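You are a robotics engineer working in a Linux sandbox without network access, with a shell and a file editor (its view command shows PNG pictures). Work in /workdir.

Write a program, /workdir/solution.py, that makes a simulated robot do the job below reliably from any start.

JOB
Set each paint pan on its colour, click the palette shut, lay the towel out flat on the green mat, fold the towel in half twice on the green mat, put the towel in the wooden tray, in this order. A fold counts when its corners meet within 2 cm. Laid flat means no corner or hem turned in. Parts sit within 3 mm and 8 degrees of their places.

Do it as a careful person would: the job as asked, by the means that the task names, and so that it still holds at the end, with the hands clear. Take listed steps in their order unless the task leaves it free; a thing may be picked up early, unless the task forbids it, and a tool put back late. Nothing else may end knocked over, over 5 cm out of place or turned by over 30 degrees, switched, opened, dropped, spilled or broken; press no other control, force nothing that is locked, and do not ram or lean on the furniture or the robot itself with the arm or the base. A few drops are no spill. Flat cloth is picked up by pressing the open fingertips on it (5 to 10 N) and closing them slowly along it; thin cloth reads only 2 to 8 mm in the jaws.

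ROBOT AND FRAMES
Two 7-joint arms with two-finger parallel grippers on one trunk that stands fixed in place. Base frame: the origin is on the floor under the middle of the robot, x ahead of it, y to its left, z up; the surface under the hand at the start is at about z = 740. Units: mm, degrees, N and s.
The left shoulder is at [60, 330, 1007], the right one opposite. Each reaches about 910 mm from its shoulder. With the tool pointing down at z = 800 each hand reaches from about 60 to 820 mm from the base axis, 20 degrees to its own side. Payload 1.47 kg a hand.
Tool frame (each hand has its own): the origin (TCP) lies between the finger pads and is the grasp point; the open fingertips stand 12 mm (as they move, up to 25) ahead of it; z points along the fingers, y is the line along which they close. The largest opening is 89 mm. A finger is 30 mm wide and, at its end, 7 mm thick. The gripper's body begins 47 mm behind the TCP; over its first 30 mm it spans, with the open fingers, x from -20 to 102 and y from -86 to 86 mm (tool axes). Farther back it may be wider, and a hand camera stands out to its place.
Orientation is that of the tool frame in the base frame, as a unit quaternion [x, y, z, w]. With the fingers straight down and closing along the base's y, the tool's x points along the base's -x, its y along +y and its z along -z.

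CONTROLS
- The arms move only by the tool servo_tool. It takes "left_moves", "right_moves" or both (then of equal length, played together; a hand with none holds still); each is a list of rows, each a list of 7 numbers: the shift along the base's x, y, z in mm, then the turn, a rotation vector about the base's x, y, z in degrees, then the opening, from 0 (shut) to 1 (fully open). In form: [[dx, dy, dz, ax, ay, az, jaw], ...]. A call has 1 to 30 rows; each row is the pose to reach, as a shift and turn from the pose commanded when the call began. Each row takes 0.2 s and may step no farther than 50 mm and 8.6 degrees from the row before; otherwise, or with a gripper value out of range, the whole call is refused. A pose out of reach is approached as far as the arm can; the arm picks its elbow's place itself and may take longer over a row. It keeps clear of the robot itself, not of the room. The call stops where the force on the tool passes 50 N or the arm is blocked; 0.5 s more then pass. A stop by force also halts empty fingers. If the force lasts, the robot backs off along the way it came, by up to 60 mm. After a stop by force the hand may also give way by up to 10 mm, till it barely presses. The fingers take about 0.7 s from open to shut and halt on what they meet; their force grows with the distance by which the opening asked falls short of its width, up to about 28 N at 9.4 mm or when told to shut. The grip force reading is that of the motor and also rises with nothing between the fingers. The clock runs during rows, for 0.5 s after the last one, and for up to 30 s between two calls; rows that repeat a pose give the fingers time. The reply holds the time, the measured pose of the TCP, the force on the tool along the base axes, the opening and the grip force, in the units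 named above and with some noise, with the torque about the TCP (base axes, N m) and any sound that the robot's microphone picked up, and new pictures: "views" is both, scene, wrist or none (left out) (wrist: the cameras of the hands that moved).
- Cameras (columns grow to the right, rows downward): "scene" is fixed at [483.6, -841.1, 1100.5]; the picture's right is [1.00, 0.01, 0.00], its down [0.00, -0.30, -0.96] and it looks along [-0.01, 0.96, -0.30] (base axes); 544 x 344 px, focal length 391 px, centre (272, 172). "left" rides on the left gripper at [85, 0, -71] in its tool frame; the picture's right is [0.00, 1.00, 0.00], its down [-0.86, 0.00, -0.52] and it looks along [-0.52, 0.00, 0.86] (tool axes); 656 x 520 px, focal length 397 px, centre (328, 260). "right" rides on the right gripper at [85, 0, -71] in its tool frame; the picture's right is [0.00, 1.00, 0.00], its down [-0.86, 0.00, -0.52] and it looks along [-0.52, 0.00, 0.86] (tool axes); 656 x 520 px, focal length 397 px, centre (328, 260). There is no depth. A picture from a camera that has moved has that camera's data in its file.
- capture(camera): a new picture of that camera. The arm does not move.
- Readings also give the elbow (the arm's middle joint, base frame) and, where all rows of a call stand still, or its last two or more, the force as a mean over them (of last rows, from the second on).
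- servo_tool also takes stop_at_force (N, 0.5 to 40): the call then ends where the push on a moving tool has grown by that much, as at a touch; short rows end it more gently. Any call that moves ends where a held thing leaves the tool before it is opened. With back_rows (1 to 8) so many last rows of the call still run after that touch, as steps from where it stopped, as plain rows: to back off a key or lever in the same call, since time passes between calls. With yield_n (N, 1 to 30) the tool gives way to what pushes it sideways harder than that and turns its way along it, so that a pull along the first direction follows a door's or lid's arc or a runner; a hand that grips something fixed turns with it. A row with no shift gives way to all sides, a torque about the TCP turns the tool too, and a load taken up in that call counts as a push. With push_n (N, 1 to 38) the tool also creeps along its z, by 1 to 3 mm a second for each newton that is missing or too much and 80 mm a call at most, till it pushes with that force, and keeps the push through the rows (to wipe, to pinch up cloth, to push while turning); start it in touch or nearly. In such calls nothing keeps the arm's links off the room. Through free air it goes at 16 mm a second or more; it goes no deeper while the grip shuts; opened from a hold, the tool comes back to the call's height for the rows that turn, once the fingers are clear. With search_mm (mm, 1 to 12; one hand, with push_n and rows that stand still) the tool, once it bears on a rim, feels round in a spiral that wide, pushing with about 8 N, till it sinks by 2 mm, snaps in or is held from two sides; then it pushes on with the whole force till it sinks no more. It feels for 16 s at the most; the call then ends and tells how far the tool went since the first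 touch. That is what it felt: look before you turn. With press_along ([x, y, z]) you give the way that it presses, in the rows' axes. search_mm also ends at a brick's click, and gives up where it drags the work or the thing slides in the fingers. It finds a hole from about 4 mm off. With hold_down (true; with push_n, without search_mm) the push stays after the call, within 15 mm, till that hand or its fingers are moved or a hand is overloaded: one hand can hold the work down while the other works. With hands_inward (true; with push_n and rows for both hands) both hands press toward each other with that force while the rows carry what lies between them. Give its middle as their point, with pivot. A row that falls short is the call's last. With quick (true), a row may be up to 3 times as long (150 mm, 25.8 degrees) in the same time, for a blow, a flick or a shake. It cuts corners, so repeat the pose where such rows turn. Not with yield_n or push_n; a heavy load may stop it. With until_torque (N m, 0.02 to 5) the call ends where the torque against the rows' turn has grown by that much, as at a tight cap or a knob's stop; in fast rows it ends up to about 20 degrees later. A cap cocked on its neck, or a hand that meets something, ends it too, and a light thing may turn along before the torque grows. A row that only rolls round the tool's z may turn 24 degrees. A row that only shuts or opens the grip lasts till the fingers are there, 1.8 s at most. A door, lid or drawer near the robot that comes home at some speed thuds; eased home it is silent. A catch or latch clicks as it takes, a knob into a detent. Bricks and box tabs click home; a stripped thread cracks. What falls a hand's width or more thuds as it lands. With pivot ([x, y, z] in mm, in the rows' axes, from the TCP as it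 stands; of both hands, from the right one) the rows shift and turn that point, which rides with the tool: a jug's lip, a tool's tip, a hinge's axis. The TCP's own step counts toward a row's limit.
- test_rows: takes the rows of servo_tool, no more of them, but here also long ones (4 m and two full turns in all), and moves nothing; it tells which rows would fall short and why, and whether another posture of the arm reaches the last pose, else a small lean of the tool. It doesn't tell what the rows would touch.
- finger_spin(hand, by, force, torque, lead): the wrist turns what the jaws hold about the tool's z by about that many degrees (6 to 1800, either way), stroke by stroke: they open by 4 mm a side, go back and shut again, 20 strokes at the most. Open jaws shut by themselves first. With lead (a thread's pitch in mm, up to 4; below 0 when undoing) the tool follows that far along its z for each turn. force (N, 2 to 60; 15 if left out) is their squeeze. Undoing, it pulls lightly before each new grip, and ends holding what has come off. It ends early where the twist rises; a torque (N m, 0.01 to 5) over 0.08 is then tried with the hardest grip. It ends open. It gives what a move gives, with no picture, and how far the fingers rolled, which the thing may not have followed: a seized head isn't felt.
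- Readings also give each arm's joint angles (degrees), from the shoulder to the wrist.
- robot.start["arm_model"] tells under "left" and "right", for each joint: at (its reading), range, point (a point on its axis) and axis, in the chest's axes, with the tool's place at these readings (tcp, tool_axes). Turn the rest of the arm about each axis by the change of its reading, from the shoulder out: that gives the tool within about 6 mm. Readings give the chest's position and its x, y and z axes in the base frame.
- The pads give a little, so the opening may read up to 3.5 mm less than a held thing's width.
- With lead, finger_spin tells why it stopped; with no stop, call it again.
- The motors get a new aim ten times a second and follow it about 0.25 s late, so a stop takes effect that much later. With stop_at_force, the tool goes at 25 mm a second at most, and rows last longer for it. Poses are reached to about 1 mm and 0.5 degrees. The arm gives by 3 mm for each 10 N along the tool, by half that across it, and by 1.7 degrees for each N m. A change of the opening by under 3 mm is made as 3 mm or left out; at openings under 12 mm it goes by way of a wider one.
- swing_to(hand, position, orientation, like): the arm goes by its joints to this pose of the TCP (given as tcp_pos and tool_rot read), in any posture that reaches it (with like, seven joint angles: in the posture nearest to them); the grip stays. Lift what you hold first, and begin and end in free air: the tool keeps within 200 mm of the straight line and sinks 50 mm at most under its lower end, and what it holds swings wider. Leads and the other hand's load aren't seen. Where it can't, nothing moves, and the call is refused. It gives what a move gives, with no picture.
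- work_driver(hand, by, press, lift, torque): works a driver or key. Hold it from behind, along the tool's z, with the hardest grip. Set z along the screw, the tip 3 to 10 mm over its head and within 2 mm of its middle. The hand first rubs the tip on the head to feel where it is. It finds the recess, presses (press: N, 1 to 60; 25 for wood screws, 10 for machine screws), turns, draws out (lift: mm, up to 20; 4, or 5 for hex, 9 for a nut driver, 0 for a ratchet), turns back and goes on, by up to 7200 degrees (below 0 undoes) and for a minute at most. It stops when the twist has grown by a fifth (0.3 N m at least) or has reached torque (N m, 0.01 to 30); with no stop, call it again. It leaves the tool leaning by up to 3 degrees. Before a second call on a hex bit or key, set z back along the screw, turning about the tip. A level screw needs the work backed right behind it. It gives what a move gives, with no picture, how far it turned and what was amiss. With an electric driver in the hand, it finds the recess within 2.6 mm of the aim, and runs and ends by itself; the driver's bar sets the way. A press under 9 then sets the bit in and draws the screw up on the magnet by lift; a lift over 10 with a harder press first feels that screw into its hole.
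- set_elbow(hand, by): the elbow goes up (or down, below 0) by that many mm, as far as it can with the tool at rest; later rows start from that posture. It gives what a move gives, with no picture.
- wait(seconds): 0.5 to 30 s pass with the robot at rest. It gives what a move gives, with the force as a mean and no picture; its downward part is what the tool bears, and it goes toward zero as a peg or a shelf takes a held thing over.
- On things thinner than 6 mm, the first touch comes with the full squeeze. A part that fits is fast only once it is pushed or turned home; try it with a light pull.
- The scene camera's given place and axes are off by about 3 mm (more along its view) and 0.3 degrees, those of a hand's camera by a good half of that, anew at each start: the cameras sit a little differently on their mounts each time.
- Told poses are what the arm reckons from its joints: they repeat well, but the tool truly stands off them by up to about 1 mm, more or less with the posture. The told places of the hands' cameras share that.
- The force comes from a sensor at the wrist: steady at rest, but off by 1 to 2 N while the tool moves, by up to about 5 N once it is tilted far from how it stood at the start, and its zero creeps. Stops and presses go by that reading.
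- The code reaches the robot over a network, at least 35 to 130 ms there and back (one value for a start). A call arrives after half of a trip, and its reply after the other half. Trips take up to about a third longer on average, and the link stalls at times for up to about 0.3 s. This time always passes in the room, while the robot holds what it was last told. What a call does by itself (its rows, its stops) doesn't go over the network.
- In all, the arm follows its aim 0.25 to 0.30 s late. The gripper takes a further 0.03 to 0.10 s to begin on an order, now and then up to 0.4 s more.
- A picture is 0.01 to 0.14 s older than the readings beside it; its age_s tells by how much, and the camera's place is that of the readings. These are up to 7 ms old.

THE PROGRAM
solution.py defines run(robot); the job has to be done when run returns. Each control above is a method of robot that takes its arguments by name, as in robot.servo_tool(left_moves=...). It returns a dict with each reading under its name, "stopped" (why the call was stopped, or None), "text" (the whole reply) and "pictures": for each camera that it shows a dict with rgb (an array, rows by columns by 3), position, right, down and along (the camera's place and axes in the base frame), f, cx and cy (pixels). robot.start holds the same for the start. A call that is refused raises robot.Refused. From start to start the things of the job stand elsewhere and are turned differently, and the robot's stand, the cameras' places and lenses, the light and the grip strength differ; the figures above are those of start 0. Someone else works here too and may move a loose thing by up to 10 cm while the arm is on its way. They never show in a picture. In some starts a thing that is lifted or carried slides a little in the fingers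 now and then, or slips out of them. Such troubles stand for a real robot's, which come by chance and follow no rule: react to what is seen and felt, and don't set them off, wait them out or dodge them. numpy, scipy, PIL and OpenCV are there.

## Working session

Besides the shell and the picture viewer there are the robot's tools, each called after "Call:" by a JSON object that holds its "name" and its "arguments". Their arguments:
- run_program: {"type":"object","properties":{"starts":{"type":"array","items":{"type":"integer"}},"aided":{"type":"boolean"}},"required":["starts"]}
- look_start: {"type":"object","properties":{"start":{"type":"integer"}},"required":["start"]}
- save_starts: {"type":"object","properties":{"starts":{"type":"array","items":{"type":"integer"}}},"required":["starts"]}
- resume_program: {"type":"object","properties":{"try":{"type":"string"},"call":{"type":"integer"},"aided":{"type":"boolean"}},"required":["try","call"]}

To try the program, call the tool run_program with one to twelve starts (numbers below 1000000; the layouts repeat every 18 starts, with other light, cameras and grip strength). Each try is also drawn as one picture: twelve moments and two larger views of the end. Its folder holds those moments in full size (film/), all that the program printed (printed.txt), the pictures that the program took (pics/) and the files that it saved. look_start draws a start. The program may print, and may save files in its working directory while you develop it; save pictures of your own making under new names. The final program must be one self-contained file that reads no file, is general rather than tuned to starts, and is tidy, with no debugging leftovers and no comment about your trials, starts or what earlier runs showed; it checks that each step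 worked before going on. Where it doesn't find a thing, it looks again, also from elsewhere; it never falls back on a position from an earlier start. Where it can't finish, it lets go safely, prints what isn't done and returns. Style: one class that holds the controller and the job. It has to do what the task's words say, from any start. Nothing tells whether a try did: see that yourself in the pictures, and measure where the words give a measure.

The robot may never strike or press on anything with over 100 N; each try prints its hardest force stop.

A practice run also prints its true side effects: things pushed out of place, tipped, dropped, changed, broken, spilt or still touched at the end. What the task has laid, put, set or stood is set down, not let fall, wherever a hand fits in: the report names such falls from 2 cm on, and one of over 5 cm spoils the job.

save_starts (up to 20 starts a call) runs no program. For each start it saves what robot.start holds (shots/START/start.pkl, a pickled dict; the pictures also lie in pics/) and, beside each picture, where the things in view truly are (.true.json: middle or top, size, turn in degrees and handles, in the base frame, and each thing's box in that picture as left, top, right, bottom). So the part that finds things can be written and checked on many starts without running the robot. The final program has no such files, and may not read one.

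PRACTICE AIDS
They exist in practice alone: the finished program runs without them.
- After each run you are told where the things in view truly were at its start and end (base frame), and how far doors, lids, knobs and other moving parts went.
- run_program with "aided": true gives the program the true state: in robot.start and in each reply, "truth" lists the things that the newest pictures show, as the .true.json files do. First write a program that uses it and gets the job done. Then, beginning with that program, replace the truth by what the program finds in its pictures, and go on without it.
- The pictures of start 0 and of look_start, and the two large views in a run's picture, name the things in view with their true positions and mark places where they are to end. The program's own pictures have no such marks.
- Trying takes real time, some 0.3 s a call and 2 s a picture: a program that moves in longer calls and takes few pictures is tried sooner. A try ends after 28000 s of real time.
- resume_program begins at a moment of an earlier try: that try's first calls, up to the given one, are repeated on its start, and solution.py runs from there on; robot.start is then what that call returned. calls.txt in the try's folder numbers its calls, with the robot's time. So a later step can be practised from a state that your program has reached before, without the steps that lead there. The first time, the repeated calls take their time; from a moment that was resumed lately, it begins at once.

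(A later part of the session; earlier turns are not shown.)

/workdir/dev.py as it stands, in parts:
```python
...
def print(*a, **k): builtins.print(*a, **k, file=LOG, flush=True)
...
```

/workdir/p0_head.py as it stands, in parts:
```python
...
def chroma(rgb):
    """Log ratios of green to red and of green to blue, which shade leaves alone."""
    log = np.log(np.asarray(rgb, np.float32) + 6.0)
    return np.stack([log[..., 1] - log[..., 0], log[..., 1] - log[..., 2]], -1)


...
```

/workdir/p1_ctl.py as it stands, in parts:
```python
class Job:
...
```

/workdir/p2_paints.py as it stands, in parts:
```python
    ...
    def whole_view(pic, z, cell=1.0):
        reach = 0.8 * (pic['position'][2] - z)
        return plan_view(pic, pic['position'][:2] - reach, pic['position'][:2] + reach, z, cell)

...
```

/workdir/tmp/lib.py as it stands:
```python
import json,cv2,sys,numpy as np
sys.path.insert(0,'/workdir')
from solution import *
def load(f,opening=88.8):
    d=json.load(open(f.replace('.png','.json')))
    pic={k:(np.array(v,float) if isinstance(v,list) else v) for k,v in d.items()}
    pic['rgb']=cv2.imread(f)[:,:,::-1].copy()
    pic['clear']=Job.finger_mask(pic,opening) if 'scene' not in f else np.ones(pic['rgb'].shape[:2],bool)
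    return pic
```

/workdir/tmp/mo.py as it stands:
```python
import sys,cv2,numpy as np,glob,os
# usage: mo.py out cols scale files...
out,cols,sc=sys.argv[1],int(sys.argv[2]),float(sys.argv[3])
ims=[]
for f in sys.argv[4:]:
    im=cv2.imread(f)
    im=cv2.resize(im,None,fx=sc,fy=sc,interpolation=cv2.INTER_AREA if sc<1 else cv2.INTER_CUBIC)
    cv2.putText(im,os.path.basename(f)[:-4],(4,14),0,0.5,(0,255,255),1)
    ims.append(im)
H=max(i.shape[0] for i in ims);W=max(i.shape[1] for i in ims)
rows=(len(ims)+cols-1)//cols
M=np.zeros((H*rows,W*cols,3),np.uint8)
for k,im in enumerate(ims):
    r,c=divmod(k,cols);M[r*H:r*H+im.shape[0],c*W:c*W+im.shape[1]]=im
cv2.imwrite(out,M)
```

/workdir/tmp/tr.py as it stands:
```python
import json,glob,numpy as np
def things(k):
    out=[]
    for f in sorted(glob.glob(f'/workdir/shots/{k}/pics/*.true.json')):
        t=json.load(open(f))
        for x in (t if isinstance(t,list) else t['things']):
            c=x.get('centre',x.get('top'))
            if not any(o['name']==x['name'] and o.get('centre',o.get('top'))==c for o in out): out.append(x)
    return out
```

View /workdir/tmp/m.png

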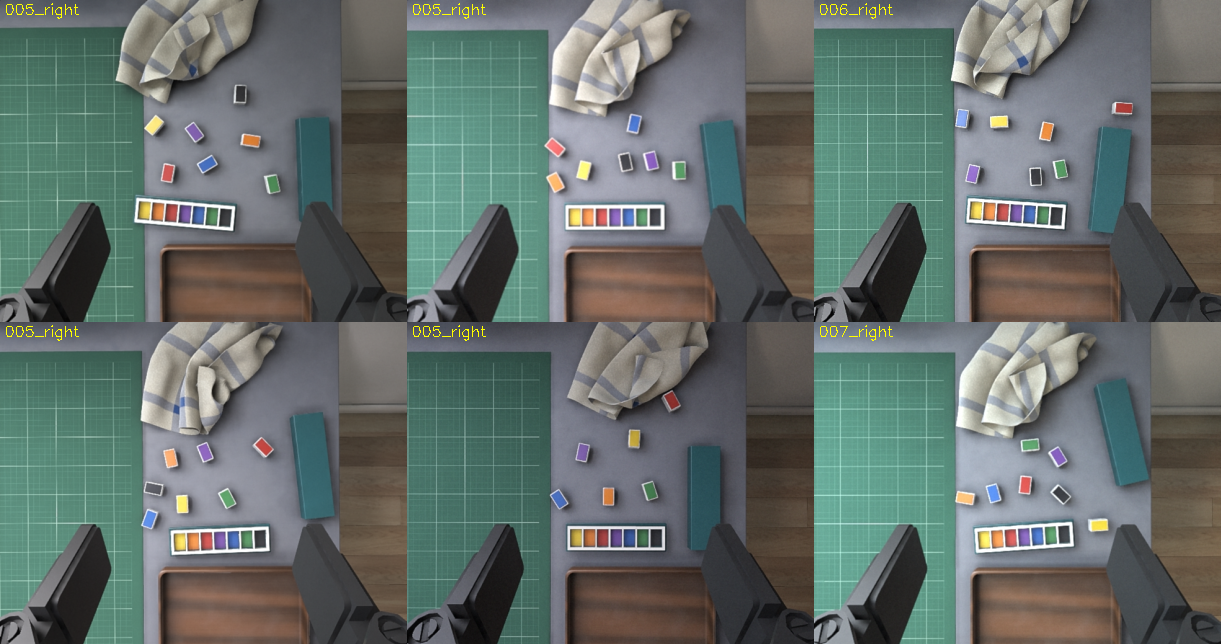

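```bash
cd /workdir && cut -c1-260 runs/047_start0/printed.txt | head -80; cut -c1-260 runs/046_start0/printed.txt | head -24; python3 tmp/mo.py tmp/m.png 4 0.48 $(ls runs/047_start0/pics/*left.png | tail -7) $(ls runs/047_start0/pics/*right.png | tail -1)
```

```text
    TOWEL [[601, 489, 746], [321, 213, 746], [318, 214, 748], [593, 488, 747]] 0.51 763.0
[55 servo t=138.6 +5.4 real 25] l 325.2 113.9 853.8 0.5 41.3 41.2 50 F[-1.6,-0.9,-0.4] g0 q[-27,-49,98,69] r 451.6 137.9 857.7 36.7 -43.6 21 2.4 F[-0.2,0.0,0.0] g28 q[26,55,14,-6]
[56 servo t=139.8 +1.2 real 7] l 330.8 119.9 833.4 0.4 41.3 41.1 50 F[-1.2,-1.0,-0.9] g0 q[-30,-49,101,71]
    TOWEL [[586, 480, 745], [349, 167, 746], [347, 166, 747], [579, 478, 746]] 0.46 856.0
   GAPS3 [7, 2, 393, 389, 395, 387]
hem [373. 161. 796.] [array([355.,  74., 110.]), array([-10., 129., -21.]), array([-13., 129., -20.]), array([349.,  77., 112.])]
[57 servo t=142.7 +2.9 real 11] l 369.9 159.5 799 0.4 41.3 41.1 2.8 F[-1.7,-1.0,-0.4] g28 q[-41,-53,107,71]
    TOWEL [[586, 480, 745], [341, 179, 757], [336, 181, 761], [579, 478, 746]] 0.46 856.0
in left [array([  58., -164.,  326.]), array([-52.,   2.,  -7.]), array([-54.,  -3., -11.]), array([  54., -165.,  320.])]
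[58 servo t=145.9 +3.2 real 15] r 460 19.9 955.2 -0.1 -0.1 0.1 16.4 F[0.0,0.2,-0.1] g0 q[41,12,0,41]
    TOWEL [[587, 478, 746], [341, 179, 757], [336, 181, 761], [580, 476, 747]] 0.49 811.0
in left [array([  60., -163.,  325.]), array([-52.,   2.,  -7.]), array([-54.,  -3., -11.]), array([  55., -163.,  319.])]
[59 servo t=150.4 +4.5 real 23] l 424.2 244.1 945.2 -44.7 4 3.4 2.8 F[-0.1,-0.1,-0.3] g28 q[0,-20,15,-31]
    TOWEL [[547, 417, 746], [382, 273, 927], [393, 287, 933], [538, 415, 747]] 0.31 946.0
   GAPS3 [9, 19, 284, 268, 275, 277]
in left [array([ -36., -192.,  191.]), array([-51.,  10.,  -8.]), array([-53.,  -8., -12.]), array([ -41., -184.,  190.])]
B [array([288.,  58.,   4.]), array([ 69.,  73., 185.]), array([ 87.,  75., 191.]), array([280.,  63.,   5.])]
aim 273.7911316106927 10.457629791449833
[60 servo t=154.3 +3.9 real 23] l 582 386 777.1 -44.6 -29.2 -29.8 2.8 F[0.8,0.2,-0.3] g28 q[-17,55,3,-63]
    TOWEL [[547, 418, 743], [545, 419, 757], [550, 421, 758], [538, 418, 745]] 0.25 780.0
   GAPS3 [9, 5, 14, 18, 16, 14]
in left [array([-48., -20.,   1.]), array([-50., -10.,  -9.]), array([-48., -13., -13.]), array([-55., -14.,   3.])]
B [array([288.,  59.,   1.]), array([288.,  61.,  15.]), array([293.,  59.,  16.]), array([282.,  65.,   3.])]
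[61 servo t=157.9 +3.6 real 11] l 578.6 367.2 886.2 -44.6 0.2 -0.1 12.8 F[-0.1,-0.1,-0.1] g0 q[-3,14,-1,-49]
[62 servo t=160.1 +2.2 real 4] l 398.3 320.5 1109.9 0.2 28.8 0.2 88.4 F[-0.6,-0.7,-0.6] g0 q[-5,-50,5,-2] r 419 -225.4 1004.8 -45 0.1 0.1 16.4 F[0.0,0.1,0.2] g0 q[30,-20,-12,65]
    TOWEL [[547, 418, 743], [551, 422, 756], [554, 423, 756], [538, 418, 745]] 0.26 768.0
   GAPS3 [9, 3, 14, 20, 16, 17]
packet 45.0 206.47518010647195 155.56349186104046 492.8534264870236 -158.0383655951933
[63 servo t=165.0 +4.9 real 5] l 445.9 440.4 1022 0.3 3 -0.1 88.4 F[-0.2,-0.1,0.2] g0 q[-9,-17,-5,-14] r 459.2 198.4 860.7 119.2 2.2 2 40.8 F[0.0,0.4,0.1] g0 q[47,41,8,-62]
[64 servo t=167.3 +2.3 real 8] l 449.8 450.6 1013 0.3 0.5 -0.1 88.4 F[0.0,-0.3,-0.0] g0 q[-10,-13,-6,-15] r 462.9 239.9 768.8 135 2.7 2.6 44 F[-0.5,0.4,2.9] g0 q[48,57,10,-74]
    TOWEL [[547, 418, 743], [551, 422, 756], [554, 423, 756], [538, 418, 745]] 0.26 768.0
[65 servo t=169.6 +2.3 real 16] r 478.1 254.8 770.4 134.9 2.6 2.3 6.4 F[-1.4,-0.5,3.7] g7 q[49,64,10,-75]
    TOWEL [[546, 421, 743], [552, 425, 756], [555, 426, 756], [538, 421, 745]] 0.25 776.0
   GAPS3 [8, 3, 15, 21, 17, 18]
[[476.0, 253.0, 786.0, 135.0, 7.0, 7.0, 0.0], [423.0, 212.0, 805.0, 132.0, 16.0, 15.0, 0.0], [374.0, 170.0, 822.0, 132.0, 25.0, 23.0, 0.0], [333.0, 127.0, 821.0, 133.0, 29.0, 27.0, 0.0], [302.0, 79.0, 821.0, 138.0, 27.0, 30.0, 0.0], [284.0, 26.0, 821.0, 145.0,
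[66 servo t=173.8 +4.2 real 30] r 317.1 -155.3 821.3 179.6 0 40.2 5.6 F[-0.2,0.2,0.1] g4 q[60,37,-68,-80]
    TOWEL [[252, 29, 743], [249, 30, 749], [252, 34, 748], [246, 23, 744]] 0.24 812.0
   GAPS3 [9, 5, 7, 13, 7, 9]
[67 servo t=175.7 +1.9 real 14] r 318.1 -242.4 776.3 179.9 0.2 35 5.6 F[0.2,0.0,0.3] g4 q[41,45,-62,-94]
    TOWEL [[250, -47, 746], [248, -50, 753], [249, -48, 752], [246, -53, 747]] 0.26 768.0
   GAPS3 [7, 2, 8, 8, 6, 7]
[68 servo t=177.7 +2.0 real 8] r 317.5 -287.1 866.8 179.9 0.3 35 15.6 F[0.4,-0.2,-0.2] g0 q[47,33,-81,-81]
[69 servo t=182.8 +5.1 real 5] r 296.4 -161.2 967.9 14.8 25.1 3 83.2 F[0.0,0.1,0.4] g0 q[124,73,-132,132]
[70 servo t=183.8 +1.0 real 2] r 295.2 -149.5 977.1 -0.2 27.5 -0.1 88.8 F[-0.1,0.0,0.3] g0 q[122,80,-133,149]
    TOWEL [[250, -47, 746], [248, -50, 753], [249, -48, 752], [246, -53, 747]] 0.26 769.0
   GAPS3 [7, 2, 8, 8, 6, 7]
    TOWEL [[654, 426, 743], [656, 38, 743], [364, 39, 743], [364, 413, 743]] 0.98 756.0
[[363.  29.]
 [657.  34.]
 [657. 431.]
 [360. 419.]] 9.237981517107505
[49 swing t=116.5 +2.0 real 2] r 420.9 -228.2 1004.3 -45 0.4 0.1 0 F[-0.2,0.4,0.1] g20 q[24,-20,-7,63]
[50 servo t=121.7 +5.2 real 7] l 509.6 408.1 766.8 90.1 0 -0.2 46 F[-0.1,-0.5,3.6] g0 q[-36,20,25,91] r 510.1 47.9 766.9 90.2 0.1 -0.1 46.4 F[-0.7,0.4,3.2] g1 q[35,37,5,-46]
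[51 servo t=124.0 +2.3 real 9] l 510.5 408.2 767.6 90.2 0.3 0 2.4 F[-1.0,1.1,6.8] g28 q[-35,19,25,92] r 510.6 48.3 768.3 90.2 0.6 0.5 2.4 F[0.0,1.3,4.4] g28 q[35,37,5,-47]
[52 servo t=128.7 +4.7 real 22] l 568.5 496.2 918.7 45.2 -18.1 17.5 2.4 F[-0.3,-0.2,0.5] g28 q[-31,29,28,49] r 310 239.4 919.5 44.9 -17.4 17.7 2.4 F[0.1,0.5,-0.1] g28 q[46,27,15,3]
    TOWEL [[579, 507, 766], [309, 227, 768], [285, 244, 769], [564, 505, 773]] 0.11 910.0
   GAPS3 [17, 29, 389, 382, 394, 377]
[53 servo t=131.8 +3.1 real 14] l 685.9 379.5 773 45.3 -19.3 19.3 2.4 F[0.1,-0.1,1.3] g28 q[-6,68,21,57] r 428.6 121.5 772.8 45.1 -20.9 21.3 2.4 F[-0.2,-0.1,0.9] g28 q[30,39,13,-25]
    TOWEL [[601, 489, 746], [321, 213, 746], [317, 214, 748], [593, 488, 747]] 0.51 764.0
   GAPS3 [8, 5, 393, 389, 395, 387]
[54 servo t=133.2 +1.4 real 5] l 685.6 378.1 841.4 45 -19.4 18.6 22.4 F[-0.5,0.2,-1.1] g0 q[-5,64,21,54]
[55 servo t=138.6 +5.4 real 22] l 338.8 105.7 855.1 0.3 40.8 41.2 50 F[-2.3,-1.0,-0.5] g0 q[-31,-49,99,68] r 451.6 137.5 848.5 36.8 -43.4 21 2.4 F[-0.5,0.0,0.0] g28 q[26,55,14,-7]
[56 servo t=139.8 +1.2 real 6] l 345 112 835.3 0.3 40.7 41 50 F[-1.2,-1.0,-0.9] g0 q[-34,-50,102,69]
    TOWEL [[590, 483, 745], [344, 177, 745], [341, 176, 746], [582, 482, 746]] 0.47 847.0
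   GAPS3 [8, 3, 393, 390, 395, 387]
hem [386. 154. 799.] [array([357.,  65., 118.]), array([-10., 130.,  -7.]), array([-13., 131.,  -6.]), array([350.,  70., 120.])]
[57 servo t=142.5 +2.7 real 10] l 384.5 151.5 800.7 0.3 40.7 41.1 2.8 F[-1.6,-0.9,-0.4] g28 q[-45,-53,108,69]
    TOWEL [[590, 483, 745], [342, 179, 748], [338, 178, 749], [582, 482, 746]] 0.47 847.0
in left [array([  46., -171.,  328.]), array([-70.,   1.,  -4.]), array([-72.,   0.,  -8.]), array([  41., -173.,  322.])]
[58 servo t=144.6 +2.1 real 11] r 510.2 108.4 906.6 36.6 -43.2 21.1 16.4 F[-0.2,0.0,0.0] g0 q[25,72,16,1] right hand out of reach, approached as far as the arm can: row 6 (row 6: the arm is stretched; short by 22.0 mm and 0.0 degrees)
```

View /workdir/tmp/m.png

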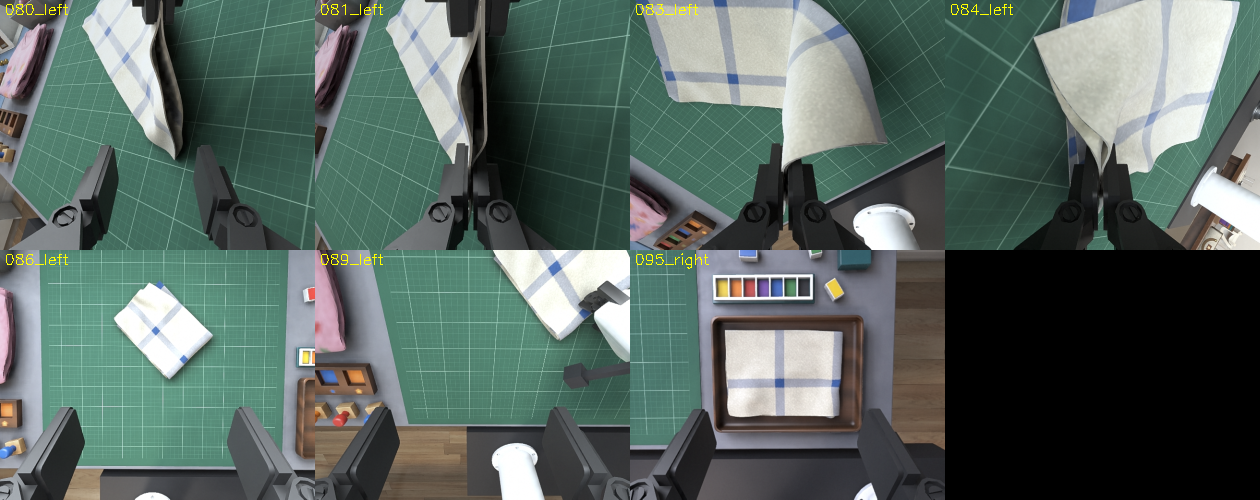

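```bash
cd /workdir && cat > tmp/t9.py <<'P'
import sys,glob; sys.path.insert(0,'tmp')
from lib import *
from tr import things
ims=[]
for r in sorted(glob.glob('runs/049_*')+glob.glob('runs/05[01]_*')):
    k=int(r.split('start')[1])%18
    T=things(k)
    t=[x for x in T if x['name']=='towel'][0]; tr=[x for x in T if x['name']=='wooden tray'][0]; m=[x for x in T if 'mat' in x['name']][0]
    m=np.array(m.get('centre',m.get('top'))[:2])
    pic=load(sorted(glob.glob(r+'/pics/*right.png'))[1])
    rgb,seen,xy=Job.whole_view(pic,760,2.0)
    ch=chroma(cv2.blur(rgb,(3,3)))
    def med(c,rad):
        s=seen&(np.linalg.norm(xy-c,axis=-1)<rad)
        return np.percentile(ch[s],[25,50,75],axis=0).T.round(2).tolist(), np.median(rgb[s],0).round()
    print(r[5:],'table',*med(m+(100,-440),90),'towel',*med(np.array(t['centre'][:2]),60),'tray',*med(np.array(tr['centre'][:2])+(30,0),50))
P
python3 tmp/t9.py
```

```text
049_start1 table [[0.02, 0.02, 0.03], [-0.06, -0.06, -0.06]] [127. 129. 138.] towel [[-0.03, -0.02, -0.01], [0.04, 0.08, 0.09]] [137. 134. 127.] tray [[-0.28, -0.26, -0.22], [0.16, 0.19, 0.21]] [113.  86.  70.]
049_start2 table [[0.02, 0.02, 0.03], [-0.08, -0.08, -0.08]] [124. 127. 137.] towel [[-0.04, -0.03, -0.01], [0.02, 0.07, 0.1]] [121. 118. 113.] tray [[-0.28, -0.25, -0.22], [0.15, 0.18, 0.2]] [109.  83.  68.]
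049_start3 table [[0.01, 0.01, 0.01], [-0.08, -0.08, -0.08]] [146. 148. 162.] towel [[-0.04, -0.03, -0.02], [0.01, 0.05, 0.07]] [178. 171. 166.] tray [[-0.28, -0.26, -0.23], [0.13, 0.16, 0.18]] [136. 103.  87.]
049_start4 table [[0.04, 0.04, 0.05], [-0.1, -0.09, -0.09]] [116. 122. 133.] towel [[-0.01, 0.0, 0.01], [0.02, 0.04, 0.06]] [133. 133. 126.] tray [[-0.26, -0.24, -0.2], [0.13, 0.16, 0.17]] [107.  83.  70.]
049_start5 table [[0.05, 0.05, 0.05], [-0.13, -0.13, -0.12]] [119. 127. 144.] towel [[-0.01, 0.0, 0.02], [-0.02, 0.02, 0.03]] [139. 139. 137.] tray [[-0.26, -0.23, -0.2], [0.1, 0.13, 0.15]] [107.  83.  72.]
049_start6 table [[0.03, 0.03, 0.04], [-0.08, -0.07, -0.07]] [135. 140. 150.] towel [[-0.01, -0.01, 0.01], [0.0, 0.06, 0.07]] [167. 164. 158.] tray [[-0.26, -0.24, -0.21], [0.14, 0.16, 0.18]] [124.  96.  80.]
050_start1 table [[0.02, 0.02, 0.03], [-0.06, -0.06, -0.06]] [127. 129. 138.] towel [[-0.03, -0.02, -0.01], [0.04, 0.08, 0.09]] [137. 134. 127.] tray [[-0.28, -0.26, -0.22], [0.16, 0.19, 0.21]] [113.  86.  70.]
050_start10 table [[0.02, 0.02, 0.02], [-0.06, -0.06, -0.05]] [136. 139. 147.] towel [[-0.03, -0.02, -0.01], [0.04, 0.08, 0.09]] [172. 169. 158.] tray [[-0.28, -0.26, -0.22], [0.16, 0.19, 0.21]] [125.  95.  78.]
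050_start2 table [[0.02, 0.02, 0.03], [-0.08, -0.08, -0.08]] [124. 127. 138.] towel [[-0.04, -0.03, -0.01], [0.03, 0.07, 0.09]] [121. 118. 114.] tray [[-0.28, -0.25, -0.22], [0.15, 0.18, 0.2]] [109.  83.  68.]
050_start7 table [[0.01, 0.01, 0.01], [-0.08, -0.07, -0.07]] [142. 143. 154.] towel [[-0.03, -0.03, -0.01], [0.03, 0.06, 0.07]] [154. 150. 144.] tray [[-0.28, -0.26, -0.22], [0.12, 0.15, 0.17]] [129.  99.  84.]
050_start8 table [[-0.04, -0.03, -0.03], [-0.03, -0.03, -0.03]] [137. 132. 136.] towel [[-0.08, -0.07, -0.06], [0.08, 0.11, 0.13]] [152. 140. 126.] tray [[-0.32, -0.3, -0.27], [0.18, 0.2, 0.22]] [129.  94.  76.]
050_start9 table [[0.01, 0.01, 0.02], [-0.11, -0.1, -0.1]] [107. 109. 120.] towel [[-0.05, -0.04, -0.03], [0.02, 0.05, 0.07]] [134. 128. 121.] tray [[-0.28, -0.26, -0.23], [0.12, 0.15, 0.17]] [97. 73. 62.]
051_start10 table [[0.02, 0.02, 0.02], [-0.06, -0.06, -0.05]] [138. 141. 149.] towel [[-0.03, -0.02, -0.01], [0.04, 0.08, 0.09]] [174. 171. 160.] tray [[-0.28, -0.26, -0.22], [0.16, 0.19, 0.21]] [126.  95.  79.]
051_start11 table [[-0.02, -0.02, -0.01], [-0.05, -0.04, -0.04]] [115. 112. 118.] towel [[-0.08, -0.06, -0.05], [0.06, 0.1, 0.12]] [136. 126. 116.] tray [[-0.32, -0.3, -0.26], [0.18, 0.21, 0.23]] [103.  75.  60.]
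051_start12 table [[0.04, 0.05, 0.05], [-0.08, -0.07, -0.06]] [143. 151. 164.] towel [[-0.0, 0.01, 0.02], [0.02, 0.06, 0.07]] [175. 176. 170.] tray [[-0.25, -0.23, -0.19], [0.15, 0.17, 0.19]] [135. 106.  88.]
051_start8 table [[-0.03, -0.03, -0.03], [-0.03, -0.03, -0.03]] [153. 147. 152.] towel [[-0.08, -0.07, -0.06], [0.08, 0.11, 0.13]] [170. 157. 141.] tray [[-0.32, -0.29, -0.26], [0.17, 0.2, 0.22]] [143. 105.  85.]
```

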